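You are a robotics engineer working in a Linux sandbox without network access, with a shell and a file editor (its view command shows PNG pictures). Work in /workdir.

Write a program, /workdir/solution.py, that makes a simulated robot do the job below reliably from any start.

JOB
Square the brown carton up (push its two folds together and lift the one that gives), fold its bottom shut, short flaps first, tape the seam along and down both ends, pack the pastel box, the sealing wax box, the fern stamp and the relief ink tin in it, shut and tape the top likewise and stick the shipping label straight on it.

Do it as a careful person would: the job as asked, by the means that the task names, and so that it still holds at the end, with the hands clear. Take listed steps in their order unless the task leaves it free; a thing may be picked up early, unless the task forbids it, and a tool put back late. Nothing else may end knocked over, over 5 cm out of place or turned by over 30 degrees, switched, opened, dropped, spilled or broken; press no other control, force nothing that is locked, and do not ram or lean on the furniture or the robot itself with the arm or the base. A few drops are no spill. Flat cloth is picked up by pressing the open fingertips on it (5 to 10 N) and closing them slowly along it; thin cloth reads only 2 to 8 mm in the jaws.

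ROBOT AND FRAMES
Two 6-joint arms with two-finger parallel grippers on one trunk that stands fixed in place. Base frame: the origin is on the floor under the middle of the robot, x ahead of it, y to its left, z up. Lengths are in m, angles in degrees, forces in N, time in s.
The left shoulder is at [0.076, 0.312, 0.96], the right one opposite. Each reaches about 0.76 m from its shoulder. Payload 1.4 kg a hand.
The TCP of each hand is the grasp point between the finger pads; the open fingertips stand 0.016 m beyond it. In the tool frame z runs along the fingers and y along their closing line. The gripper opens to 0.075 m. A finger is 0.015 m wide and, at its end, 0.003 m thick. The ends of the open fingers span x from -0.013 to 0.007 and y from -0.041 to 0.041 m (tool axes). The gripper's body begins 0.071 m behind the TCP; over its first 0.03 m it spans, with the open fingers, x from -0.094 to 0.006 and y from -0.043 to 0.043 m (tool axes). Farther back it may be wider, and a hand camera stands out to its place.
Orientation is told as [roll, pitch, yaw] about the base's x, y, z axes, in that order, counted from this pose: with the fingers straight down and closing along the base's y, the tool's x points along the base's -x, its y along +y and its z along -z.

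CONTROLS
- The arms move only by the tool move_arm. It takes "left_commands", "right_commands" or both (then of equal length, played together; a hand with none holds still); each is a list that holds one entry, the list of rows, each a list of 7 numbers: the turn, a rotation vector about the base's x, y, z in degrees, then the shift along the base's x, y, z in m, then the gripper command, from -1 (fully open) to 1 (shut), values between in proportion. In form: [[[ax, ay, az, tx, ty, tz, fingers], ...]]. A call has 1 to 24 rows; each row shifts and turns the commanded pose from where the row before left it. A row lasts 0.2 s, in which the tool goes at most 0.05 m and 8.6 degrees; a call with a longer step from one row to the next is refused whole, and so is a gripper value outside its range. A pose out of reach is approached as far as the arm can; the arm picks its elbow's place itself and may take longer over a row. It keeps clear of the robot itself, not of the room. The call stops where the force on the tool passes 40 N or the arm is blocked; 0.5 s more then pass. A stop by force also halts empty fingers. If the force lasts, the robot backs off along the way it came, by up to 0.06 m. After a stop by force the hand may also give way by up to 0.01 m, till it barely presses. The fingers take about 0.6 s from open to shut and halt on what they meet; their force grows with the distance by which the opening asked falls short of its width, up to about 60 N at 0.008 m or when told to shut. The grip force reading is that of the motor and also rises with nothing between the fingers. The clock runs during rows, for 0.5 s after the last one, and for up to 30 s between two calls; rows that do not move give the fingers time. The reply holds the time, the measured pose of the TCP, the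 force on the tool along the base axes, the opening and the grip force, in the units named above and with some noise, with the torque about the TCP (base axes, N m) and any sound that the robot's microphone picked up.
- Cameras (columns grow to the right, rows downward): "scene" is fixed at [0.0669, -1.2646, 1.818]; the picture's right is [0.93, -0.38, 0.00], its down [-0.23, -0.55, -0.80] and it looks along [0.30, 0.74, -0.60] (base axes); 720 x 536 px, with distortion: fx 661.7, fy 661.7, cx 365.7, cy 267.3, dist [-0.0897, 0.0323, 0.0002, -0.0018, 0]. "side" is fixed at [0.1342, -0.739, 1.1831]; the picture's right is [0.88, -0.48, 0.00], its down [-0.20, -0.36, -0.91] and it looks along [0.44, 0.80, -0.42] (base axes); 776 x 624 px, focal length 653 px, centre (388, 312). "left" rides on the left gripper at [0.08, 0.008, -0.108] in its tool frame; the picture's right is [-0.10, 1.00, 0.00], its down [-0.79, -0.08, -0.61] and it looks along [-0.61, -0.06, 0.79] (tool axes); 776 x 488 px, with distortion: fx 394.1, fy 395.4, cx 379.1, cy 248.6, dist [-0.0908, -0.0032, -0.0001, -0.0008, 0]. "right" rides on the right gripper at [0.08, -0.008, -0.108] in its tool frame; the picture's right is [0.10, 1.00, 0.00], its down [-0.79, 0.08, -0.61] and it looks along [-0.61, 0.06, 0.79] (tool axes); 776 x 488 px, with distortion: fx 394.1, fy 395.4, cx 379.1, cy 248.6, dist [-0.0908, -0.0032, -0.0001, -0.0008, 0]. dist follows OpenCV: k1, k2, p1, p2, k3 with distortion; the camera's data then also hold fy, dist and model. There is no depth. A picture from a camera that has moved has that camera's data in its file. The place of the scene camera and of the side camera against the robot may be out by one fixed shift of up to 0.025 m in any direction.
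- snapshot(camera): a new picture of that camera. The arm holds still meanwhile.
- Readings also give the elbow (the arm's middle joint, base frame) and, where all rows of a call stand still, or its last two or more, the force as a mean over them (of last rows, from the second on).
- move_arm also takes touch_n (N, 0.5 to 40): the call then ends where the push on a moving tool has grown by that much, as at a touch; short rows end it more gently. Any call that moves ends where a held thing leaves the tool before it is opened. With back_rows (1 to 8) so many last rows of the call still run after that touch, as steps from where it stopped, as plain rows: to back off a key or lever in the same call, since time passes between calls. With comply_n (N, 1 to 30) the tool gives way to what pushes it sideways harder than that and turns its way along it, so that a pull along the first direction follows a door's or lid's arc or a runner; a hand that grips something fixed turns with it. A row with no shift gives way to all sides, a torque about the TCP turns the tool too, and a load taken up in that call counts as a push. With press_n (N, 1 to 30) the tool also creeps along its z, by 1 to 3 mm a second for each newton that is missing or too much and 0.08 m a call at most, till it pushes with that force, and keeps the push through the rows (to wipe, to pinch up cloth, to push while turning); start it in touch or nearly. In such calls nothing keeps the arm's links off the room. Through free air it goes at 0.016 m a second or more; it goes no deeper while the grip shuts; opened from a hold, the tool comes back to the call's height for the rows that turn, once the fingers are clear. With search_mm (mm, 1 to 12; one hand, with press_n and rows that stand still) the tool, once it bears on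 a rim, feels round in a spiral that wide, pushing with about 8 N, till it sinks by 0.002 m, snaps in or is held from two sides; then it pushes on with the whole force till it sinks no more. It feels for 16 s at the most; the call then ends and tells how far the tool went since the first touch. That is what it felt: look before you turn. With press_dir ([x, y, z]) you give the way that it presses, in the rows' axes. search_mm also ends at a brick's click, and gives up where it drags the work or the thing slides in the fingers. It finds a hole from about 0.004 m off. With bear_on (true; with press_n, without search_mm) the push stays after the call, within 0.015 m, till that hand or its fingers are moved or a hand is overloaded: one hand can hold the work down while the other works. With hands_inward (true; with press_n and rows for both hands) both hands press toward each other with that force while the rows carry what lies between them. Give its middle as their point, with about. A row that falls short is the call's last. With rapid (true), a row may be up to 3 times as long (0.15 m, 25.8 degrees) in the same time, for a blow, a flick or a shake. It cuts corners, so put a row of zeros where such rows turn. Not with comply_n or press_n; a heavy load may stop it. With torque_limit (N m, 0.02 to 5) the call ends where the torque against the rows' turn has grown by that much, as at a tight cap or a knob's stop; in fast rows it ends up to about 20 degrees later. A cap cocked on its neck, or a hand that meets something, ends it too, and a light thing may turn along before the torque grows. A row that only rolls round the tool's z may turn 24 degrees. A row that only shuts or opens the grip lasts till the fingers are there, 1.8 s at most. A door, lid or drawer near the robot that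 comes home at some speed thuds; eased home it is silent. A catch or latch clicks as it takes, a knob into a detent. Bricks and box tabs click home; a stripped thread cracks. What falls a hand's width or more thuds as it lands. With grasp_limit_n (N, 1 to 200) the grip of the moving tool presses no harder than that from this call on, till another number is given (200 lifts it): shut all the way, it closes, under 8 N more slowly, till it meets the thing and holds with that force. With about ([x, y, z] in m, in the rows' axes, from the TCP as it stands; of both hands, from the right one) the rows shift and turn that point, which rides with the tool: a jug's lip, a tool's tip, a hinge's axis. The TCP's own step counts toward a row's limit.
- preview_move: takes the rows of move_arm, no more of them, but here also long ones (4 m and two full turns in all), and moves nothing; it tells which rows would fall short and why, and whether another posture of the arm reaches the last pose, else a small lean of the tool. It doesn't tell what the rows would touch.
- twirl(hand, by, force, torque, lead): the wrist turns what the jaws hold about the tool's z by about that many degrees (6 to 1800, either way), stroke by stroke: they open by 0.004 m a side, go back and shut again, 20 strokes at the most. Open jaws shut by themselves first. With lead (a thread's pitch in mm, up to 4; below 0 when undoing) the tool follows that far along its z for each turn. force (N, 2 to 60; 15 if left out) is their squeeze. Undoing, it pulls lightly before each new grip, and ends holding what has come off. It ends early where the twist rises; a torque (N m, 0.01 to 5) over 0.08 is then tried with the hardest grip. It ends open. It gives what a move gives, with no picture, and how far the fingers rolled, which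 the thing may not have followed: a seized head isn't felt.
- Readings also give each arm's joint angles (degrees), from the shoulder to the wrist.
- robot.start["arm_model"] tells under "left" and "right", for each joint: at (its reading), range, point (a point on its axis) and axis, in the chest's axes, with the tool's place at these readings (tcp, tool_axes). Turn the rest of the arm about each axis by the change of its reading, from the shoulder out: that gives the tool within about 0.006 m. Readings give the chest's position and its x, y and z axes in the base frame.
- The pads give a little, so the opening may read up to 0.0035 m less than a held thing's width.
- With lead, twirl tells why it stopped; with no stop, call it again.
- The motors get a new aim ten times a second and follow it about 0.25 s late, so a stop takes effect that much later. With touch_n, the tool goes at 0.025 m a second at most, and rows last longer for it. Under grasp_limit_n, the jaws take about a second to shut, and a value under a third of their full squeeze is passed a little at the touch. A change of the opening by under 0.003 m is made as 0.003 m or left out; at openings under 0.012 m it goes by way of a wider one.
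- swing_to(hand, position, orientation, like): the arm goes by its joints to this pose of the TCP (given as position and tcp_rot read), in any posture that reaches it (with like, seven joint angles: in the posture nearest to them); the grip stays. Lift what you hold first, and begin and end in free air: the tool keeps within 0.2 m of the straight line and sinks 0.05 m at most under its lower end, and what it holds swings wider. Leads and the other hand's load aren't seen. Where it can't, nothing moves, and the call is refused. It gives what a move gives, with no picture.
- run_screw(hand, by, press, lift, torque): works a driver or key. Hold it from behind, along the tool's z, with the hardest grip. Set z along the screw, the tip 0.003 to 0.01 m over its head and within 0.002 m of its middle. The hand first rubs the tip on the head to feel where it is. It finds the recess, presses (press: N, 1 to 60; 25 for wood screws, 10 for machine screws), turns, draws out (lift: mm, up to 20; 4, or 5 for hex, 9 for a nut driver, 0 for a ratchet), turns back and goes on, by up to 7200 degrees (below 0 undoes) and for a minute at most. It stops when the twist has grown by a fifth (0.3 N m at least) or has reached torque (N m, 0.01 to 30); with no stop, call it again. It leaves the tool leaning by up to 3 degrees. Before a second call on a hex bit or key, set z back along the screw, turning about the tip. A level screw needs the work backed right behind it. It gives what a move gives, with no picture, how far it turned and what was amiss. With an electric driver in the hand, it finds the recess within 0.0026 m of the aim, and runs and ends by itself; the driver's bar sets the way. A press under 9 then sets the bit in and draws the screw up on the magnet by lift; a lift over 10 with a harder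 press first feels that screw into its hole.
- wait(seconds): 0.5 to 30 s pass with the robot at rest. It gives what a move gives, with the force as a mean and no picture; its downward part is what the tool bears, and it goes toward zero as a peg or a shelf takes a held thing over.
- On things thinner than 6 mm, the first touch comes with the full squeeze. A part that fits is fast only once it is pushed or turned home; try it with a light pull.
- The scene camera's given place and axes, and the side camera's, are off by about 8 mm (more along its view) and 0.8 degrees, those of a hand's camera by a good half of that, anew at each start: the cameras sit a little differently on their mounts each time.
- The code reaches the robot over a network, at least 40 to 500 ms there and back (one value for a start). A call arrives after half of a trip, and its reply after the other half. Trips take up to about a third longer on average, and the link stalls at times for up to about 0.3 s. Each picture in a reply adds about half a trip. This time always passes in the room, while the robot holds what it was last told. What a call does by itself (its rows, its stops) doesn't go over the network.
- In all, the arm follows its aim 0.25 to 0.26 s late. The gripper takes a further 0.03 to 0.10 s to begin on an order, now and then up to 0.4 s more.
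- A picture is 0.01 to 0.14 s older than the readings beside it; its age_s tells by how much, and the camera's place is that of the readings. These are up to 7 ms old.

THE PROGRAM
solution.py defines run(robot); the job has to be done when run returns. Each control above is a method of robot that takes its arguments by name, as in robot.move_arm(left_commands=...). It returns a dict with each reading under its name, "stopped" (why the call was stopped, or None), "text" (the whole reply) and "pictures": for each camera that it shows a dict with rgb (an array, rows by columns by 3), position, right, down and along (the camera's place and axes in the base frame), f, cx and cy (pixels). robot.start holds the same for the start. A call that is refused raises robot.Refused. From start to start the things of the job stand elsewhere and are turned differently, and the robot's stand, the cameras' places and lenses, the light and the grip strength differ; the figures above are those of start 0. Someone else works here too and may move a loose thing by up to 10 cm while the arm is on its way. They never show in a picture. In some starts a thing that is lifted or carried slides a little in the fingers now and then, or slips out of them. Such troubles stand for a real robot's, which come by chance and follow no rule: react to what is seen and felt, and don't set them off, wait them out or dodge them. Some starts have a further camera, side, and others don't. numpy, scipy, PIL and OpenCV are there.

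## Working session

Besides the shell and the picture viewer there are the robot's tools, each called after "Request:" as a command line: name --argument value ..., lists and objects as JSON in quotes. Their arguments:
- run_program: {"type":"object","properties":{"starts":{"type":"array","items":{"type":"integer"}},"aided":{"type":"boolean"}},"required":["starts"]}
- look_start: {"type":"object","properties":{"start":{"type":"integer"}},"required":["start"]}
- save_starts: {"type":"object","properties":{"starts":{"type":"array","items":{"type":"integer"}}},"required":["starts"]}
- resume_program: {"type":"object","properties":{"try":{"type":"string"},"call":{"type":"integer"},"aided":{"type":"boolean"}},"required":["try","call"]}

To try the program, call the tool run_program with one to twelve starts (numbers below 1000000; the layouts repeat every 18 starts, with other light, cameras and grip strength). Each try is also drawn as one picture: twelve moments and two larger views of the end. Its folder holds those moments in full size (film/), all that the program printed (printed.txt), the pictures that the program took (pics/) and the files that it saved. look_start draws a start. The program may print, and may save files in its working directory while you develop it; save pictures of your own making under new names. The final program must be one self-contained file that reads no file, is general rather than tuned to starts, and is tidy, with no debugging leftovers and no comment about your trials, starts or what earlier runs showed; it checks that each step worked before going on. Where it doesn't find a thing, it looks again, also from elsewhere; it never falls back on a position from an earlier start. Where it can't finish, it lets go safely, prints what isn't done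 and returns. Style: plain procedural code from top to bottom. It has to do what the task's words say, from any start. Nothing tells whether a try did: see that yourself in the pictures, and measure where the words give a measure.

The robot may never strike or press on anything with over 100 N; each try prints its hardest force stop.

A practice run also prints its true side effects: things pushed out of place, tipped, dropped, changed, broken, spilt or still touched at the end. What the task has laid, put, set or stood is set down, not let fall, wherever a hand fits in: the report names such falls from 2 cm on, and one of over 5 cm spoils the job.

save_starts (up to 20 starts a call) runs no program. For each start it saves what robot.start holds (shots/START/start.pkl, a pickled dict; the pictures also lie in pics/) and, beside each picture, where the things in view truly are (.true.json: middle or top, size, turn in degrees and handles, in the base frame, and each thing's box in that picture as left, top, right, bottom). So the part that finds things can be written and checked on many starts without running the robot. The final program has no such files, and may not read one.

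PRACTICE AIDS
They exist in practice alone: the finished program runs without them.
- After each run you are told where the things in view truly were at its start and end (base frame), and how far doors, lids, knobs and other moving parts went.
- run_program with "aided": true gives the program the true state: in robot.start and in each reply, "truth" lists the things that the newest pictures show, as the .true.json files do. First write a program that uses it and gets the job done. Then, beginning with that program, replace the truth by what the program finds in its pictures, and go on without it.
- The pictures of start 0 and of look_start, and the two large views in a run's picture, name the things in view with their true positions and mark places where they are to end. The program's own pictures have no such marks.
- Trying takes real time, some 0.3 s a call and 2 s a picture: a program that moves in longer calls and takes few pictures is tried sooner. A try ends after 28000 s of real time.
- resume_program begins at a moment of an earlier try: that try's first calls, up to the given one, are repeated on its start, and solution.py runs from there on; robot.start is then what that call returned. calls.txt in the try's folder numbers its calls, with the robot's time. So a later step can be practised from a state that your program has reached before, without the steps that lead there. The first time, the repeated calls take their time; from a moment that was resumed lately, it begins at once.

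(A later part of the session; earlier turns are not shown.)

```bash
cd /workdir; cat dev/m2.py dev/m3.py dev/m4.py dev/m5.py
```

```text
def arc(B,u,th,r=0.14): return B+r*cosd(th)*u+(0.0035+r*sind(th))*Z
def square():
    A,B,u,v=carton()
    RR=axes(-Z*cosd(30)-u*sind(30)+0.1*v,y=-u)
    RL=axes(-Z*cosd(20)+v*sind(20)+0.15*u,y=v)
    E=A+0.105*u-0.121*v
    pl=tip(E-0.015*v,RL); pr=tip(B+0.16*u-0.09*v,RR)
    go(left=[(pl+0.14*Z,RL),(pl+0.025*Z,RL)],right=[(pr+0.14*Z,RR),(pr+0.025*Z,RR)],grip={'left':1,'right':1})
    go(left=(pl-0.002*Z,RL),right=(pr-0.003*Z,RR),step=0.006)
    dl=meas('left')[0][2]-pl[2]; dr=meas('right')[0][2]-pr[2]; pl=pl+dl*Z; log(dl,dr)
    go(left=(pl+0.006*Z,RL),right=(pr+(dr+0.02)*Z,RR)); settle('left')
    for d in (0.006,0.012,0.018,0.025):
        go(left=(pl+0.006*Z+d*v,RL),step=0.003); settle('left')
    go(left=(pl-0.002*Z+0.027*v,RL),step=0.002); angles(); log('height',meas('left')[0][2]-pl[2])
    pl=meas('left')[0]
    go(left=(pl-0.006*Z,RL,-10*Z),n=5)
    A,B,u,v=carton(); B=B-0.104*v+dr*Z
    go(right=(tip(B+0.15*u+0.002*Z,RR),RR),step=0.006); settle('right')
    go(right=(tip(B+0.13*u+0.001*Z,RR),RR),step=0.004)
    go(right=(tip(B+0.13*u+0.001*Z,RR),RR,-3*u),n=4)
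    E=pl+0.016*RL[:,2]; R1=RL; R2=RR
    def C(th):
        R=rv(-u*np.clip(th-60,0,40)*0.4)@R2; return tip(arc(B,u,th,0.135)-np.interp(th,(120,150),(0.008,-0.002))*Z,R),R
    for ths in ((6,),(14,24),(40,60,80),(95,110,125)):
        RL=rv(u*min(16,ths[0]*0.7))@R1; pl=tip(E,RL)
        go(right=[(*C(th),-(3 if th<30 else 1)*u) for th in ths],left=[(pl-0.006*Z,RL,-10*Z)]*len(ths),step=0.008); angles()
    go(left=[(pl+0.005*Z-0.005*v,RL),(pl+0.04*Z-0.07*v-0.05*u,RL)],step=0.02); angles()
    for th in (140,152):
        go(right=(*C(th),-2*Z),step=0.008); angles()
    go(right=[C(th) for th in (135,120,105,90,75)],step=0.015); angles()
    go(right=(g.want['right'][0]+0.04*Z,g.want['right'][1]),step=0.02); angles()
def box():
    o,R,th=state(); return o+R@[0.07*cosd(th),0,0.07*sind(th)],R,th
def both(f): return dict(left=f(1),right=f(-1))
def standup(c1,psi1):
    o,R,th=state(); c=box()[0]; u=unit(R[:,0]*[1,1,0]); psi0=np.degrees(np.arctan2(u[0],-u[1]))
    def at(k,lift=0,back=0):
        u=rv(Z*(psi0+(psi1-psi0)*min(1,1.5*k)))@-Y; R=rv(-u*90*k)@np.c_[u,np.cross(Z,u),Z]
        m=c+(c1-c)*k; m[2]=0.72+0.122*sind(90*k)+0.0735*cosd(90*k)+lift
        slack=s0*max(0,1-k*4)-s1*max(0,k*4-3); Rt=rv(-X*slack)@axes(Y*cosd(a)+X*sind(a),y=Z)
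        return m+R@(np.array([0.07*cosd(th)+x,-0.122+0.016,0.0718])-back*(Y+0.7*X)),R@Rt
    C=[]
    for a in (20,30,40,50,60,68):
      for x in (-0.04,-0.02,0.0):
        for s0 in (0,6,12,18):
          for s1 in (0,6,12):
            C.append((min(8,*[margin(ik('left',*p)) for p in (at(0,0,0.055),at(0),at(0.5,0.012),at(0.75,0.012),at(1,0.012),at(1,0,0.05))])-0.2*(s0+s1)-abs(a-40)*0.02,a,x,s0,s1))
    log(max(C)); _,a,x,s0,s1=max(C)
    go(right=(np.array([0.34,-0.34,0.98]),rpy([0,-20,0])),grip={'right':1},joint=True)
    go(left=at(0,0,0.055),grip={'left':-0.3},joint=True); settle('left',tol=0.003)
    go(left=at(0),step=0.015); angles()
    go(grip={'left':1},n=4); angles()
    if g.r['left_grip_width']<0.0003: log('empty?')
    for ks in ((0.1,0.2,0.33),(0.5,0.66),(0.8,0.9,1)):
        go(left=[at(k,0.012) for k in ks],step=0.025,turn=6); angles()
    go(left=at(1,-0.002),step=0.005); angles()
    go(grip={'left':-0.3},n=4); angles()
    go(left=at(1,0,0.05)); angles()
def upright():
    c,R,th=box(); up=R[:,1]*np.sign(R[2,1]); a=unit(-R[:,0]*[1,1,0]); a=a*np.sign(a[1])
    return c,a,np.cross(a,Z),th
def fit(h,f,cands,obst,w=0,need=0.012):
    """f(*cand) -> list of poses; best candidate by reach and clearance"""
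    H=hull(w); H=H[H[:,2]<-0.015]; out=[]
    for c in cands:
        ps=f(*c); m=min(margin(ik(h,*p[:2])) for p in ps)
        if m<0: out.append((m-100,m,0,c)); continue
        cl=min(sdf(p[0]+H@p[1].T,*b).min() for p,B in zip(ps,obst if isinstance(obst[0],list) else [obst]*len(ps)) for b in B)
        out.append((min(m,10)+min(cl,need)*1000+0.01*m+10*cl,m,cl,c))
    o=max(out); log('  fit',h,f'{o[1]:.0f} {o[2]*1000:.0f}',o[3]); return o[3]
def leaning(az,lean,roll):
    """tool pointing toward azimuth az, lean from the vertical; roll 0: camera underneath"""
    return rv(Z*az)@rv(-Y*lean)@R0@rv(-Z*roll)
import itertools
from scipy.spatial import cKDTree
def fold(kind,angs,M,end='b',shorts=80,far='right',dry=None):
    c,a,f,th=upright() if dry is None else dry; Rc=np.c_[-a,-Z if end=='b' else Z,f if end=='b' else -f]; o=c-0.07*Rc[:,2]; P={}
    w=0.045 if kind=='short' else 0; DENSE=hull(w,True)-[0,0,0.016]; psi=np.degrees(np.arctan2(f[1],f[0]))
    out={1:a,-1:-a} if kind=='short' else {1:-f,-1:f} if far=='right' else {1:f,-1:-f}
    half,hc=(0.1068,0.0467) if kind=='short' else (0.0718,0.0507); rad=0.053
    def push(s,ang,gap=0,up=0,F=0):
        r=Z*cosd(ang)-out[s]*sind(ang); n=out[s]*cosd(ang)+Z*sind(ang); az,l0,l1,roll=P[s]; R=leaning(az+psi,np.interp(ang,(45,140),(l0,l1)),roll)
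        d=DENSE@R.T; off=0.00175-(d[(d@r<0.0712-rad)&(d@r>-rad)]@n).min()
        return tip(c+hc*Z+half*out[s]+rad*r+(off+gap)*n+up*Z,R),R,-F*n
    top=max(angs); probe=(0,45,90,top)
    for s,h in ((1,'left'),(-1,'right')):
        def F(*k):
            P[s]=k; return [push(s,0,0.02,0.02)]+[push(s,an) for an in probe]
        def B(an):
            fl=dict(l=an,r=an) if kind=='short' else dict(l=shorts,r=shorts,f=an,b=an)
            return [b for k,b in panels(o,Rc,90,{k+end:v for k,v in fl.items()}).items() if k[0] not in 'lr' or len(k)>2 or kind=='long']+[(c+0.1*Z-s*0.11*a,np.c_[a,f,Z],np.array([0.1,0.2,0.3]))]
        if kind=='short': C=[(-s*90,l,m,0) for l in (35,45,55) for m in (25,30,35,40)]
        else: C=[(-s*az,l,l,r) for az in ((50,60,70) if out[s]@f<0 else (80,90,100)) for l in (40,50,60) for r in range(-90,91,30)]
        P[s]=fit(h,F,C,[B(an) for an in (0,)+probe],w)
    if dry: return
    go(**both(lambda s:[push(s,0,0.02,0.03),push(s,0,0.012)]),grip={'left':1-w/0.0375,'right':1-w/0.0375},joint=True); settle('left','right',tol=0.003); angles()
    last=0
    for an,m in zip(angs,M):
        k=max(1,int(abs(an-last)/10))
        go(**both(lambda s:[push(s,x,F=m*min(1,x/20)/rad) for x in np.linspace(last,an,k+1)[1:]]),step=0.008,n=2); angles(); last=an
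        if abs(g.th-90)>25: raise Fail('sheared')
        if an==top: snap('side')
    go(**both(lambda s:push(s,last,0.01,0.03)),step=0.02); angles()
    go(**both(lambda s:push(s,45,0.02,0.05)),step=0.02)
def main():
    square()
    standup(np.array([0.458,-0.05,0]),-3)
    fold('short',(10,20,40,60,80,100,120,100,80,55,90,120,120,120,120,120,100,80,55,100,140,115,90,70),(.4,.45,.45,.45,.45,.45,.45,.25,.1,0,.3,.45,.45,.45,.45,.45,.25,.1,0,.3,.45,.25,.1,0))
    fold('long',(10,20,40,60,80,90,100,80,60,45),(.4,.45,.5,.5,.5,.5,.5,.25,.1,0))
    snap('scene')
SIDE={'left':1,'right':-1}
def grips(w): return {'left':1-w/0.0375,'right':1-w/0.0375}
def swing(hinge,out,pose,width,goal,rad=0.056,bias=lambda s,an:0,ahead=11):
    """both hands push a flap each with the pad of the outer finger; hinge(s), out(s,angle), pose(s,angle)"""
    def local(s,R,w): return np.array([0.004,np.sign(R[:,1]@out(s,0))*w/2,0.016])
    def at(s,an,w,gap=0,up=0,F=0):
        o=out(s,an); r=Z*cosd(an)-o*sind(an); n=o*cosd(an)+Z*sind(an); R=pose(s,an)
        gap+=0.02*max(0,R[:,2]@n)
        return hinge(s)+rad*r+(0.00175+gap)*n+up*Z-R@local(s,R,w),R,-F*(n+bias(s,an))
    w=width(0)
    travel(**both(lambda s:at(s,0,w,0.012,0.05)),grip=grips(w)); settle('left','right',tol=0.003)
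    go(**both(lambda s:at(s,0,w,0.012)),step=0.01); settle('left','right',tol=0.003); angles()
    go(**both(lambda s:at(s,5,w,F=3)),step=0.006); angles()
    last={1:0,-1:0}
    for i in range(18):
        A={}; F={}
        for h,s in SIDE.items():
            p,R=meas(h); d=p+R@local(s,R,g.r[h+'_grip_width'])-hinge(s); o=out(s,30)
            A[s]=np.degrees(np.arctan2(-d@o,d[2]))+2; F[s]=np.clip(-force(h)@(o*cosd(A[s])+Z*sind(A[s])),2,12)
        log('      est',ints(A.values()),ints(F.values()))
        if min(A.values())>goal-7 or (min(A.values())>125 and all(A[s]-last[s]<1.5 for s in A)): break
        step=ahead*(1 if min(A.values())<40 else 1.6)
        B={s:min(goal,A[s]+step,min(A.values())+step+8) for s in A}; w=width(min(A.values()))
        go(**both(lambda s:at(s,B[s],w,F=F[s]*np.interp(A[s]-last[s],(3,step),(1.15,0.9)))),step=0.008,n=2,grip=grips(w)); angles(); last=A
        if abs(g.th-90)>25: raise Fail('sheared')
    else: raise Fail('flap stuck')
    return at
def shortfold():
    c,a,f,th=upright(); o,Rc,th=state(); e=unit(Rc@parts(th)['right'][1]*[1,1,0]); e*=np.sign(e@f); m=np.cross(Z,e)
    out=lambda s,an:s*unit(a+(m-a)*np.clip(1-an/40,0,1))
    def pose(s,an):
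        mm=s*out(s,an); ee=np.cross(mm,Z); lean=np.interp(an,(20,90),(42,28))
        return rv(-s*Z*np.interp(an,(60,115),(0,50)))@rv(-s*ee*np.interp(an,(0,60,115),(8,16,4)))@axes(-Z*cosd(lean)+ee*sind(lean),y=mm)
    at=swing(lambda s:c+0.0467*Z+s*0.1068*a+0.012*e,out,pose,lambda an:np.interp(an,(45,65,95),(0.05,0.04,0)),152)
    g.r=g.robot.wait(seconds=20); angles()
    go(**both(lambda s:at(s,110,0,up=0.045)),step=0.02); angles()
    go(**both(lambda s:(g.want["left" if s>0 else "right"][0]+0.07*Z+s*0.02*a,leaning(-s*60,50,0)))); angles()
def longfold():
    c,a,f,th=upright(); lean=52; off=0.014
    def pose(s,an): return rv(-s*a*np.interp(an,(0,50,90),(8,20,12) if s>0 else (-28,-5,0)))@axes(-Z*cosd(lean)-s*a*sind(lean),x=s*a-Z*5)
    swing(lambda s:c+0.0507*Z-s*0.0718*f+s*off*a,lambda s,an:-s*f,pose,lambda an:np.interp(an,(10,40,60),(0.045,0.032,0.02)),86,0.054,lambda s,an:s*a*0.2*cosd(an))
    def hold(s,x,F=0,up=0):
        c,a,f,th=upright(); R=rv(Z*(30 if s>0 else 0))@axes(-Z*cosd(lean)-s*a*sind(lean),x=s*a-Z*5); return c+(0.0525+up)*Z+x*a-R@[0.007,0,0.016],R,-F*Z
    go(**both(lambda s:hold(s,s*off,6)),n=4,grip=grips(0.044)); angles(); snap('side')
    go(left=[hold(1,off,0,0.015),hold(1,0.075,0,0.015),hold(1,0.075,8)],right=[hold(-1,-off,10)]*3,n=2); angles()
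    go(right=[hold(-1,-off,0,0.01),hold(-1,-0.1,0,0.1)],n=2); angles(); snap('side')
def gunlying():
    c=T('red tape gun'); gx=rv(Z*c['yaw'])@X; H=np.array(c['handles'][0]); log('gun',c)
    return H-0.06*gx,np.c_[gx,np.cross(Z,gx),Z]
NOLOAD=(0,np.zeros(3),np.array([0,0,0.014]))
ROLLER=np.array([0.295,-0.032,0]); HUB=np.array([0.19,0.025,0])
def grasp(o,M,al,flip,hx):
    Rg=axes(X*cosd(al)-Z*sind(al),y=flip*Y); pg=np.array([hx,0,-0.004]); p=o+M@pg; R=M@Rg
    go(right=(p+0.07*Z,R),grip={'right':-0.6},joint=True); settle('right',tol=0.003)
    go(right=(p,R),step=0.015); settle('right',tol=0.002)
    go(grip={'right':1},n=5)
    g.m['gun']=(pg,Rg); g.load['right']=(4.5,Rg.T@([0.175,0.015,0]-pg),Rg.T@(ROLLER-pg))
def held(o,M): pg,Rg=g.m['gun']; return o+M@pg,M@Rg
def release():
    g.load['right']=NOLOAD; go(right=g.want['right'],n=3); go(grip={'right':-0.6},n=4); go(right=(g.want['right'][0]+0.08*Z,None),step=0.02)
def lookgun():
    go(right=([0.45,-0.43,0.86],rv(-35*Z)@rpy([0,-5,0])),grip={'right':-0.6},joint=True); snap('right'); log([t['name'] for t in g.r['truth']])
def takegun():
    lookgun()
    o,M=gunlying(); grasp(o,M,55,1,0.08)
    M1=rv(Z*52); o1=o+M@HUB-M1@HUB-0.07*X
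    go(right=[held(o+0.02*Z,M),held(o1+0.02*Z,M1),held(o1,M1)],step=0.015,turn=5); release(); lookgun()
    o,M=gunlying(); grasp(o,M,70,-1,0.10)
    go(right=held(o+0.12*Z,M),step=0.02)
def gunpose(P,a,phi,F=(0,0,0)):
    gx=a*cosd(phi)-Z*sind(phi); gy=-a*sind(phi)-Z*cosd(phi); M=np.c_[gx,gy,np.cross(gx,gy)]
    return (*held(P-M@ROLLER,M),np.array(F,float))
def hold(s,x,F=0,up=0):
    c,a,f,th=upright(); R=rv(Z*(30 if s>0 else 0))@axes(-Z*cosd(52)-s*a*sind(52),x=s*a-Z*5); return c+(0.0525+up)*Z+x*a-R@[0.007,0,0.016],R,-F*Z
def rol():
    c,a,f,th=upright(); p,R=meas('right'); d=p+R@g.load['right'][2]-c; log('      roller',ints(1000*np.array([d@a,d@f,d[2]])),'F',ints(np.array([a,f,Z])@force('right')),[t for t in g.r.get('truth',[]) if 'tape' in t['name'] and 'gun' not in t['name']]); angles()
def trueroller():
    t=[t for t in g.r.get('truth',[]) if t['name']=='red tape gun']
    if not t or 'handles' not in t[0]: return None
    c,a,f,th=upright(); H=np.array(t[0]['handles'][0]); d=unit(np.array(t[0]['centre'])-H); n=unit(np.cross(d,np.cross(-f,d)))
    gx=rv(-n*10.5)@d; P=H+0.235*gx-0.032*np.cross(n,gx)-c
    return ints(1000*np.array([P@a,P@f,P[2]])),round(np.degrees(np.arctan2(-gx[2],gx@a)))
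def rol():
    c,a,f,th=upright(); p,R=meas('right'); d=p+R@g.load['right'][2]-c; log('      roller',ints(1000*np.array([d@a,d@f,d[2]])),trueroller(),'F',ints(np.array([a,f,Z])@force('right')),[t for t in g.r.get('truth',[]) if 'tape' in t['name'] and 'gun' not in t['name']] or ''); angles()
def rollerat():
    p,R=meas('right'); return p+R@g.load['right'][2]
def roll(P,a,phi,n=0*Z,N=0,step=0.006,**kw):
    b=g.m.setdefault('bias',np.zeros(3)); go(right=gunpose(P+b,a,phi,N*n),step=step,**kw)
    e=P-rollerat(); e-=n*(e@n); g.m['bias']=b+0.6*e; rol()
def corner(x,y,F=0,up=0):
    c,a,f,th=upright(); R=leaning(np.degrees(np.arctan2(f[1],f[0]))-50,55,0); return c+(0.0525+up)*Z+x*a+y*f-R@[0.007,0,0.016],R,-F*Z
def azimuth(v): return np.degrees(np.arctan2(v[1],v[0]))
def press(c,a,x,y,az,lean,F=0*Z,up=0):
    R=leaning(az,lean,0); return c+(0.0525+up)*Z+x*a+y*np.cross(a,Z)-R@[0.007,0,0.016],R,np.array(F,float)
def longfold():
    c,a,f,th=upright(); lean=52; off=0.014
    def pose(s,an): return rv(-s*a*np.interp(an,(0,50,90),(8,20,12) if s>0 else (-28,-5,0)))@axes(-Z*cosd(lean)-s*a*sind(lean),x=s*a-Z*5)
    swing(lambda s:c+0.0507*Z-s*0.0718*f+s*off*a,lambda s,an:-s*f,pose,lambda an:np.interp(an,(10,40,60),(0.045,0.032,0.02)),86,0.054,lambda s,an:s*a*0.2*cosd(an))
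    c,a,f,th=upright(); k=azimuth(f); L=lambda x,F=0,up=0:press(c,a,x,0,k-60,52,-F*Z,up); R=lambda x,F=0,up=0:press(c,a,x,0,k+90,52,-F*Z,up)
    go(left=L(off,6),right=R(-off,6),n=4,grip=grips(0.044)); angles()
    go(left=[L(off,0,0.015),L(0.04,0,0.015),L(0.04,8)],right=[R(-off,10)]*3,n=2); angles()
    go(right=[R(-off,0,0.01),R(-0.1,0,0.1)],n=2); angles()
def pivot(goal):
    c,a,f,th=upright(); k=azimuth(f); P=c+0.04*a; az0=azimuth(g.want['left'][1][:,2]); arm=-0.125*a-0.0735*f-0.015*Z
    def R(d,F=0,gap=0,up=0):
        T=rv(Z*d); M=leaning(k+30+0.3*d,62,0); return P+T@(arm-gap*f)+up*Z-M@[0,0,0.016],M,F*T@f
    def L(d,F): return press(P,a,0,0,az0+0.4*d,52,-8*Z-F*rv(Z*d)@f)
    travel(right=R(0,0,0.025),grip={"right":1}); go(right=R(0,2),step=0.008); angles()
    F=3
    for i in range(12):
        p,M=meas('right'); d=azimuth(p+M@[0,0,0.016]-P)-azimuth(arm); d=(d+180)%360-180; log('      turned',round(d))
        if d>goal-k-3: break
        e=min(d+12,goal-k); F=np.clip(force('right')@rv(Z*d)@f,3,7)
        go(right=[R((d+e)/2,F),R(e,F)],left=[L((d+e)/2,0.4*F),L(e,0.4*F)],step=0.006); angles()
    go(right=R(d,0,0.02),left=L(d,0),n=3); go(right=R(d,0,0.04,0.15)); angles()
def takegun():
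    lookgun()
    o,M=gunlying(); grasp(o,M,65,1,0.09)
    M1=rv(Z*62); o1=o+M@HUB-M1@HUB-0.10*X-0.01*Y
    go(right=[held(o+0.02*Z,M),held(o1+0.02*Z,M1),held(o1,M1)],step=0.015,turn=5); release(); lookgun()
    o,M=gunlying(); grasp(o,M,85,-1,0.10); g.m['park']=(o,M)
    go(right=held(o+0.12*Z,M),step=0.02)
def togun():
    c,a,f,th=upright()
    go(right=gunpose(c-0.17*a+0.05*Z-0.06*f,a,60),joint=True,step=0.03,turn=6); rol()
    roll(c-0.14*a,a,65,step=0.015); roll(c-0.13*a,a,65)
def tape():
    c,a,f,th=upright(); hold0=g.want['left']; k=azimuth(f)
    def on(x,z,phi,n=0*Z,N=0,**kw): roll(c+x*a+z*Z,a,phi,n,N,**kw)
    on(-0.115,0,65,a,2.5,step=0.004,left=(*hold0[:2],-9*Z-1*a))
    on(-0.115,0,65,a,5,n_=3,left=(*hold0[:2],-10*Z-2*a))
    on(-0.115,0.02,65,a,5); on(-0.115,0.038,65,a,5)
    on(-0.119,0.042,65,a,0,n_=3,left=hold0)
    c,a,f,th=upright()
    on(-0.122,0.058,65); on(-0.114,0.07,68); on(-0.088,0.07,70)
    on(-0.086,0.061,70,-Z,2); on(-0.082,0.060,70,-Z,5)
    on(-0.06,0.06,70,-Z,6); on(-0.03,0.06,70,-Z,6)
    az=azimuth(hold0[1][:,2])
    go(left=[press(c,a,0.04,0,az,48,up=0.005),press(c,a,0.05,0.01,az,52,up=0.03)]); angles()
    go(left=press(c,a,0.04,0.06,k-136,68,up=0.03),grip={'left':1}); angles()
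    L=lambda F,up=0:press(c,a,0.03,0.053,k-136,68,F,up)
    go(left=L(0*Z,0.012)); settle('left',tol=0.003); go(left=L(-9*Z),n=4); angles()
    for x,phi in ((0,75),(0.03,82),(0.06,90),(0.085,98)): on(x,0.06,phi,-Z,6)
    on(0.088,0.062,100,-Z,0,n_=3)
    on(0.095,0.072,115); on(0.112,0.072,130); snap('scene'); on(0.124,0.06,140); on(0.126,0.04,145); on(0.124,0.03,145); snap('side')
    on(0.117,0.028,145,-a,2.5,left=L(-10*Z+a)); on(0.116,0.025,145,-a,5,n_=3,left=L(-11*Z+2*a))
    on(0.116,0.004,145,-a,5)
    on(0.121,0.002,145,-a,0,n_=3,left=L(-9*Z))
    on(0.127,0.002,135); on(0.128,0.002,125); on(0.128,0.002,115); snap('side')
    on(0.15,0.0,115); on(0.15,0.09,115,step=0.015)
def roll(P,a,phi,n=0*Z,N=0,step=0.006,n_=1,**kw):
    b=g.m.setdefault('bias',np.zeros(3)); go(right=gunpose(P+b,a,phi,N*n),step=step,n=n_,turn=5,**kw)
    e=P-rollerat(); e-=n*(e@n); g.m['bias']=b+0.6*e; rol()
def angles():
    o,R,th=state(); a=unit(R[:,0]*[1,1,0]); a*=np.sign(a[1])
    log('     ',f'th={th:.0f}' if abs(th-90)>1.5 else '',' '.join(f'{k}={a:.0f}' for k,a in sorted(g.fl.items()) if min(abs(a),abs(a-90))>2.5),'c',ints(1000*(o+R@[0.07*cosd(th),0,0.07*sind(th)])),f'psi={azimuth(a)-90:.0f}',f'up={100*R[2,1]:.0f}' if abs(R[2,1])<0.998 else '')
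```

```bash
cd /workdir; cat dev/m6.py dev/m7.py
```

```text
HAND=np.array([(0,0,0.006,0.01),(-0.008,0,-0.015,0.018),(-0.022,0,-0.04,0.03),(-0.07,0,-0.065,0.03),(-0.02,0.02,-0.08,0.03),(-0.02,-0.02,-0.08,0.03),(-0.068,0.02,-0.085,0.03),(-0.068,-0.02,-0.085,0.03),(-0.044,0,-0.125,0.035),(-0.044,0,-0.166,0.04),(0.03,0,-0.118,0.015),(0.085,0.012,-0.113,0.022),(0.085,-0.012,-0.113,0.022)])
GUN=np.array([(x,0,0,0.02) for x in (0.01,0.05,0.09,0.12)]+[(0.19+0.03*cosd(t),0.025+0.03*sind(t),0.005,0.034) for t in range(0,360,60)]+[(0.26,-0.02,0,0.03),(0.29,-0.028,0,0.025)])
def body(h,p,R):
    q=ik(h,p,R); P=chain(h,q)[2]; S=[np.r_[P[i]+s*(P[i+1]-P[i]),0.042] for i in (1,2) for s in np.arange(0,1,0.2)]+[np.r_[P[3],0.042]]
    return np.vstack([S,np.c_[p+HAND[:,:3]@R.T,HAND[:,3]]])
def gap(A,B): return (np.linalg.norm(A[:,None,:3]-B[None,:,:3],axis=2)-A[:,None,3]-B[None,:,3]).min()
def obstacles():
    o,R,th=state(); return list(panels(o,R,th,g.fl).values())+[(np.array([0.6,0,0.42]),np.eye(3),np.array([0.45,1,0.36]))]
def shape(h,p,R):
    S=body(h,p,R)
    if g.load[h][0]>2:
        pg,Rg=g.m['gun']; S=np.vstack([S,np.c_[p+(GUN[:,:3]-pg)@Rg@R.T,GUN[:,3]]])
    return S
def travel(grip={},**T):
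    B=obstacles(); W={}
    for h,t in T.items():
        other='left' if h=='right' else 'right'; O=shape(other,*g.want[other][:2]) if other not in T else None
        def clear(q):
            S=shape(h,*fk(h,q)); d=min((sdf(S[:,:3],*b)-S[:,3]).min() for b in B)
            return d if O is None else min(d,gap(S,O))
        qa,qb=ik(h,*g.want[h][:2]),ik(h,*t[:2]); ca,cb=clear(qa),clear(qb); best=None
        for da,db in sorted(itertools.product((0,6,12,20,30),repeat=2),key=sum):
            V=[qa,qa-[0,da,0,0,0,0],qb-[0,db,0,0,0,0],qb]; pa,pb=fk(h,qa)[0],t[0]
            Qs=[u+s*(v-u) for u,v in zip(V,V[1:]) for s in np.arange(0,1,1/max(1,np.abs(v-u).max()//5))]
            sc=min(clear(q)-min(0.04,ca-0.004+0.15*np.linalg.norm(fk(h,q)[0]-pa),cb-0.004+0.15*np.linalg.norm(fk(h,q)[0]-pb)) for q in Qs)
            if best is None or sc>best[0]: best=(sc,V,da,db)
            if sc>=0: break
        log('      travel',h,f'{best[0]*1000:.0f}',best[2:]); W[h]=[fk(h,q) for q in best[1][1:3]]+[t]
    go(**W,joint=True,grip=grip)
def pinch(s,Q,psi,pitch,beta,rho,yaw,F=0,gap=0):
    a=rv(Z*yaw)@Y; r=np.cross(a,Z)*cosd(pitch)-Z*sind(pitch); z=-s*a*cosd(beta)+r*sind(beta)
    R=axes(z,x=-s*a*sind(beta)-r*cosd(beta))@rv(s*rho*Z); a=rv(Z*psi)@Y; n=-s*a@R
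    return Q+s*(0.1085+gap)*a-R@[0.007*np.clip(n[0]*4,-1,1),0.003*np.clip(n[1]*4,-1,1),0.016],R,-s*F*a
def carry(stations,F=6):
    """stations: (grip point, yaw, roll away)"""
    B=obstacles()[:-1]; K={}; Q0,psi0,_=stations[0]; H=hull(); H=H[H[:,2]<-0.03]
    back=[rv(Z*psi0)@rv(-Y*gam)@rv(-Z*psi) for Q,psi,gam in stations]; mean=(psi0+stations[-1][1])/2
    for h,s in SIDE.items():
        def score(p0,*k):
            P=[pinch(s,Q,psi,p0+gam*0.93,*k) for Q,psi,gam in stations[::3]]; m=min(margin(ik(h,*p[:2])) for p in P)
            if m<0: return m-100
            W=[p[0]+H@p[1].T for p in P]; S=np.vstack([Q0+(w-st[0])@M.T for w,st,M in zip(W,stations[::3],back[::3])])
            d=min(sdf(S,*b).min() for b in B); low=np.vstack(W)[:,2].min()-0.76
            return min(m,14)+1000*min(d,0.012)+1000*min(low,0.005)+0.02*m
        K[s]=max(itertools.product(range(3,60,8),(30,42,54),(0,30,60,90),(0,mean/2,mean)),key=lambda k:score(*k)); log('   fit',h,K[s],round(score(*K[s])))
    sink={1:0,-1:0}
    def at(st,F=0,gap=0,up=0): return both(lambda s:pinch(s,st[0]+up*Z,st[1],K[s][0]+st[2]*0.93,*K[s][1:],F,gap-sink[s]))
    def path(steps,**kw): go(left=[s['left'] for s in steps],right=[s['right'] for s in steps],**kw); angles()
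    def feel(psi):
        for h,s in SIDE.items(): sink[s]+=(g.want[h][0]-meas(h)[0])@rv(Z*psi)@Y*s
        log('      sink',ints(1000*np.array(list(sink.values()))))
    travel(**at(stations[0],0,0.025,0.03),grip=grips(0)); path([at(stations[0],0,0.012)]); settle('left','right',tol=0.003)
    for d in (0.002,-0.004,-0.008,-0.008):
        path([at(stations[0],0,d)],step=0.004); e=sum((meas(h)[0]-g.want[h][0])@rv(Z*psi0)@Y*s for h,s in SIDE.items())
        if d<-0.005 and e>0.008: break
    feel(psi0); path([at(stations[0],3)],n=3); feel(psi0); path([at(stations[0],F)],n=5)
    for a,b in zip(stations,stations[1:]):
        k=int(max(abs(b[2]-a[2])/8,abs(b[1]-a[1])/8,1))
        path([at([u+(v-u)*x for u,v in zip(a,b)],F) for x in np.arange(1,k+1)/k],step=0.012,turn=4)
    path([at(b,F,0,-0.008)],n=3); path([at(b),at(b,0,0.012)],n=4); path([at(b,0,0.025,0.02)])
def tumble(c,psi,h0,c1,psi1,h1,q,top):
    """q: grip point (away, up) from the middle; h0,h1: height of the middle before and after"""
    out=[]
    for k,gam,h in ((0,0,h0),(0,0,h0+0.03),(0.2,15,top),(0.5,45,top+0.005),(0.8,75,top),(1,90,h1+0.02),(1,90,h1)):
        p=psi+(psi1-psi)*k; a=rv(Z*p)@Y; m=c+(c1-c)*k; m[2]=0.72+h
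        out.append((m+rv(a*gam)@(q[0]*np.cross(a,Z)+q[1]*Z),p,gam))
    carry(out,9)
def standup(c1,psi1):
    c,R,th=box(); u=unit(R[:,0]*[1,1,0]); psi=azimuth(u)+90
    tumble(c+0.01*cosd(th)*u,psi,0.0735,c1,psi1,0.121,(0,0.01),0.158)
def flapstand(c1,psi1,dry=None,foot=0.122):
    c,R,th=box() if dry is None else dry; u=unit(R[:,0]*[1,1,0]); psi0=np.degrees(np.arctan2(u[0],-u[1]))
    def at(k,lift=0,back=0):
        u=rv(Z*(psi0+(psi1-psi0)*min(1,1.5*k)))@-Y; R=rv(-u*90*k)@np.c_[u,np.cross(Z,u),Z]
        m=c+(c1-c)*k; m[2]=0.72+foot*sind(90*k)+0.0735*cosd(90*k)+lift
        slack=s0*max(0,1-k*4)-s1*max(0,k*4-3); Rt=rv(-X*slack)@axes(Y*cosd(a)+X*sind(a),y=Z)
        return m+R@(np.array([0.07*cosd(th)+x,-0.122+0.016,0.0718])-back*(Y+0.7*X)),R@Rt
    C=[]
    for a,x,s0,s1 in itertools.product((30,40,50,55),(-0.085,-0.06,-0.03,0),(0,6,12,18),(0,6,12)):
        C.append((min(10,*[margin(ik('left',*p)) for p in (at(0,0,0.055),at(0),at(0.5,0.012),at(0.75,0.012),at(1,0.012),at(1,0,0.05))])-0.2*(s0+s1)-abs(a-40)*0.02+10*x,a,x,s0,s1))
    if dry: return max(C)
    log(max(C)); _,a,x,s0,s1=max(C)
    travel(right=(np.array([0.34,-0.34,0.98]),rpy([0,-20,0])),grip={'right':1})
    travel(left=at(0,0,0.055),grip={'left':-0.3}); settle('left',tol=0.003)
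    go(left=at(0),step=0.015); angles()
    go(grip={'left':1},n=4); angles()
    if g.r['left_grip_width']<0.0003: log('empty?')
    for ks in ((0.1,0.2,0.33),(0.5,0.66),(0.8,0.9,1)):
        go(left=[at(k,0.012) for k in ks],step=0.025,turn=6); angles()
    go(left=at(1,-0.002),step=0.005); angles()
    go(grip={'left':-0.3},n=4); angles()
    go(left=at(1,0,0.05)); angles()
def swing(hinge,out,pose,width,goal,rad=0.057,ahead=11):
    """both hands push a flap each, with the shut fingertips or with the pad of the outer finger"""
    def normal(s,an): return out(s,an)*cosd(an)+Z*sind(an)
    def local(s,R,w,an): return np.array([np.clip(-0.03*normal(s,an)@R[:,0],-0.012,0.007),round(R[:,1]@out(s,0))*w/2,0.016])
    def at(s,an,w,gap=0,up=0,F=0):
        r=Z*cosd(an)-out(s,an)*sind(an); n=normal(s,an); R=pose(s,an)
        gap+=0.02*max(0,R[:,2]@n)
        return hinge(s)+rad*r+(0.00175+gap)*n+up*Z-R@local(s,R,w[s],an),R,-F*n
    def jaws(w): return {h:1-w[s]/0.0375 for h,s in SIDE.items()}
    w=width(0)
    if g.m.get('dry'):
        for an in (0,30,60,90,120,150):
            if an<goal+10: print(an,[(round(margin(ik(h,*at(s,an,width(an),0,0.04*(an==0))[:2]))),ints(ik(h,*at(s,an,width(an))[:2]))) for h,s in SIDE.items()],round(1000*gap(*[body(h,*at(s,an,width(an))[:2]) for h,s in SIDE.items()])))
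        raise Fail('dry')
    travel(**both(lambda s:at(s,0,w,0.015,0.04)),grip=jaws(w)); settle('left','right',tol=0.003)
    go(**both(lambda s:at(s,0,w,0.012)),step=0.01); settle('left','right',tol=0.003); angles()
    go(**both(lambda s:at(s,5,w,F=3)),step=0.006); angles()
    last={1:0,-1:0}
    for i in range(24):
        A={}; F={}
        for h,s in SIDE.items():
            p,R=meas(h); d=p+R@local(s,R,g.r[h+'_grip_width'],last[s])-hinge(s); o=out(s,30)
            A[s]=np.degrees(np.arctan2(-d@o,d[2]))+2; F[s]=np.clip(-force(h)@(o*cosd(A[s])+Z*sind(A[s])),2,11)
        log('      est',ints(A.values()),ints(F.values()))
        if min(A.values())>goal-7 or (min(A.values())>125 and all(A[s]-last[s]<1.5 for s in A)): break
        step=ahead*(1 if min(A.values())<40 else 1.5)
        B={s:min(goal,A[s]+step,min(A.values())+step+8) for s in A}; w=width(min(A.values()))
        go(**both(lambda s:at(s,B[s],w,F=F[s]*np.interp(A[s]-last[s],(3,step),(1.1,0.85)))),step=0.008,n=2,grip=jaws(w)); angles(); last=A
        if abs(g.th-90)>25: raise Fail('sheared')
    else: raise Fail('flap stuck')
    return at,w
def shortfold():
    c,a,f,th=upright(); o,Rc,th=state(); e=unit(Rc@parts(th)['right'][1]*[1,1,0]); e*=np.sign(e@f); m=np.cross(Z,e)
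    out=lambda s,an:s*unit(a+(m-a)*np.clip(1-an/40,0,1))
    def pose(s,an):
        mm=s*out(s,an); ee=np.cross(mm,Z); lean=np.interp(an,(20,90),(42,28))
        return rv(-s*Z*np.interp(an,(60,115),(0,50)))@rv(-s*ee*np.interp(an,(0,60,115),(8,16,4)))@axes(-Z*cosd(lean)+ee*sind(lean),y=mm)
    at,w=swing(lambda s:c+0.0467*Z+s*0.1068*a+0.012*e,out,pose,lambda an:dict.fromkeys((1,-1),np.interp(an,(45,65,95),(0.05,0.04,0))),152)
    g.r=g.robot.wait(seconds=15); angles()
    go(**both(lambda s:at(s,110,w,up=0.045)),step=0.02); angles()
    go(**both(lambda s:(at(s,110,w,up=0.11)[0]+s*0.02*a,leaning(-s*60,50,0)))); angles()
def longfold():
    c,a,f,th=upright(); off=0.008
    def pose(s,an):
        if s<0: return leaning(azimuth(f),58,0)
        return rv(a*np.interp(an,(0,50,90),(8,20,12)))@leaning(azimuth(-a),52,0)
    at,w=swing(lambda s:c+0.0507*Z+s*0.0718*f+s*off*a,lambda s,an:s*f,pose,lambda an:{1:np.interp(an,(10,40,60),(0.045,0.032,0.02)),-1:np.interp(an,(40,70),(0.06,0.01))},84,0.059)
    g.r=g.robot.wait(seconds=8); angles()
    go(**{h:[(meas(h)[0]+up*Z+s*0.2*up*f,g.want[h][1]) for up in (0.01,0.07)] for h,s in SIDE.items()},step=0.015); angles()

def turn(c1,psi1):
    c,a,f,th=upright(); psi0=azimuth(f); o,R,th=state(); P=panels(o,R,th,g.fl); H=hull(0.03); C=[]
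    def at(k,side,x,lean,back=0,lift=0):
        psi=psi0+(psi1-psi0)*k; m=c+(c1-c)*k; m[2]=c[2]; R=leaning(psi-90,lean,0)
        return m+rv(Z*psi)@[side*0.0718,x,0.106+lift]-back*unit(R[:,2]-Z),R
    for k in itertools.product((1,-1),(-0.03,0,0.03),(30,40,50)):
        p,R=at(0,*k); d=min(sdf(p+H@R.T,*b).min() for n,b in P.items() if n[0] in 'lr')
        C.append((min(15,*[margin(ik('left',*at(s,*k,b))) for s in (0,0.5,1) for b in (0,0.05)])+min(d,0.015)*2000-abs(k[1])*30,k))
    log(max(C)); k=max(C)[1]
    travel(left=at(0,*k,0.05),grip={'left':0}); settle('left',tol=0.003)
    go(left=at(0,*k),step=0.015); go(grip={'left':1},n=4); angles()
    go(left=[at(s,*k,0,0.006) for s in (0,0.25,0.5,0.75,1)],step=0.02,turn=5); angles()
    go(left=at(1,*k),n=2); go(grip={'left':0},n=4); go(left=at(1,*k,0.06)); angles()
def shut():
    c,a,f,th=upright(); az=azimuth(-a)
    def L(an,F,up=0):
        w=np.interp(an,(45,70),(0.07,0.044)); return dict(left=press(c,a,0.04,0,az,48,-F*Z,(0.0718-w/2)/np.tan(np.radians(an))+up),grip={'left':1-w/0.0375})
    travel(**L(45,0,0.035)); settle('left',tol=0.003)
    for an,F in ((50,2),(62,5),(75,8),(90,10),(90,11)): go(**L(an,F),step=0.008,n=3); angles()
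def gunlying():
    c=[t for t in g.r.get('truth',[]) if t['name']=='red tape gun']
    if not c and 'park' in g.m: return g.m['park']
    if not c:
        c=[dict(yaw=7,handles=[[0.496,-0.437,0.749]])]
    c=c[0]; gx=rv(Z*c['yaw'])@X; H=np.array(c['handles'][0]); log('gun',c['yaw'],H)
    return H-0.06*gx,np.c_[gx,np.cross(Z,gx),Z]
def takegun():
    go(right=([0.42,-0.43,0.88],rpy([0,-10,0])),grip={'right':-0.6},joint=True)
    o,M=gunlying(); grasp(o,M,65,1,0.09)
    M1=rv(Z*62); o1=o+M@HUB-M1@HUB-0.10*X+0.01*Y
    go(right=[held(o+0.02*Z,M),held(o1+0.02*Z,M1),held(o1,M1)],step=0.015,turn=5); release(); g.m['park']=(o1,M1)
    o,M=gunlying(); grasp(o,M,80,-1,0.10); g.m['park']=(o,M)
    go(right=held(o+0.12*Z,M),step=0.02)

def togun():
    c,a,f,th=upright()
    go(right=gunpose(c-0.16*a+0.05*Z-0.04*f,a,56),joint=True,step=0.03,turn=6); rol()
    roll(c-0.135*a,a,52,step=0.015)
def tape():
    c,a,f,th=upright(); hold0=g.want['left']; k=azimuth(f)
    def on(x,z,phi,n=0*Z,N=0,**kw): roll(c+x*a+z*Z,a,phi,n,N,**kw)
    on(-0.119,0,52,a,2,step=0.004,left=(*hold0[:2],-11*Z-2*a))
    on(-0.119,0,52,a,4.5,n_=3,left=(*hold0[:2],-12*Z-4*a))
    on(-0.119,0.02,52,a,4.5); on(-0.119,0.036,52,a,4.5)
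    on(-0.122,0.04,52,a,0,n_=3,left=hold0)
    on(-0.128,0.06,58); on(-0.116,0.075,64); on(-0.086,0.074,70)
    on(-0.084,0.064,70,-Z,2); on(-0.08,0.063,70,-Z,5)
    on(-0.03,0.063,70,-Z,5)
    az=azimuth(hold0[1][:,2])
    go(left=[press(c,a,0.04,0,az,48,up=0.005),press(c,a,0.05,0.01,az,52,up=0.03)]); angles()
    go(left=press(c,a,0.05,0.06,k-146,72,up=0.03),grip={'left':1}); angles()
    L=lambda F,up=0:press(c,a,0.045,0.053,k-146,72,F,up)
    go(left=L(0*Z,0.012)); settle('left',tol=0.003); go(left=L(-8*Z),n=4); angles()
    for x,phi in ((0.03,82),(0.082,98)): on(x,0.063,phi,-Z,5)
    on(0.085,0.065,100,-Z,0,n_=3)
    on(0.095,0.074,115); on(0.116,0.072,132); snap('scene'); on(0.129,0.055,145); on(0.128,0.032,147); snap('side')
    on(0.119,0.028,147,-a,2,left=L(-10*Z+2*a)); on(0.119,0.025,147,-a,4.5,n_=3,left=L(-11*Z+4*a))
    on(0.119,0.002,147,-a,4.5)
    on(0.122,0.0,147,-a,0,n_=3,left=L(-9*Z))
    on(0.129,0.0,135); on(0.131,0.0,125); on(0.133,0.0,115); snap('side')
    on(0.15,0.0,115); on(0.15,0.09,115,step=0.015)
    go(left=L(0*Z,0.005),n=3); go(left=press(c,a,0.08,0.12,k-146,65,up=0.06)); on(0,0.13,80,step=0.03); snap('left')
def gundown():
    o,M=g.m['park']; g.m['bias']=np.zeros(3)
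    c,a,f,th=upright(); go(right=gunpose(c-0.16*a-0.06*f+0.11*Z,a,72),step=0.03,turn=6)
    go(right=held(o+0.11*Z,M),joint=True,step=0.03,turn=6); go(right=held(o+0.02*Z,M),step=0.025); go(right=held(o-0.002*Z,M),step=0.006); release()
def tips(h,P,n,beta,pitch,rho,F=0,gap=0):
    """n: outward normal of the wall"""
    s=SIDE[h]; r=np.cross(s*n,Z)*cosd(pitch)-Z*sind(pitch); z=-n*cosd(beta)+r*sind(beta)
    R=axes(z,x=-n*sind(beta)-r*cosd(beta))@rv(s*rho*Z); m=-n@R
    return P+gap*n-R@[np.clip(m[0]*0.03,-0.012,0.007),0.003*np.clip(m[1]*4,-1,1),0.016],R,-F*n
```

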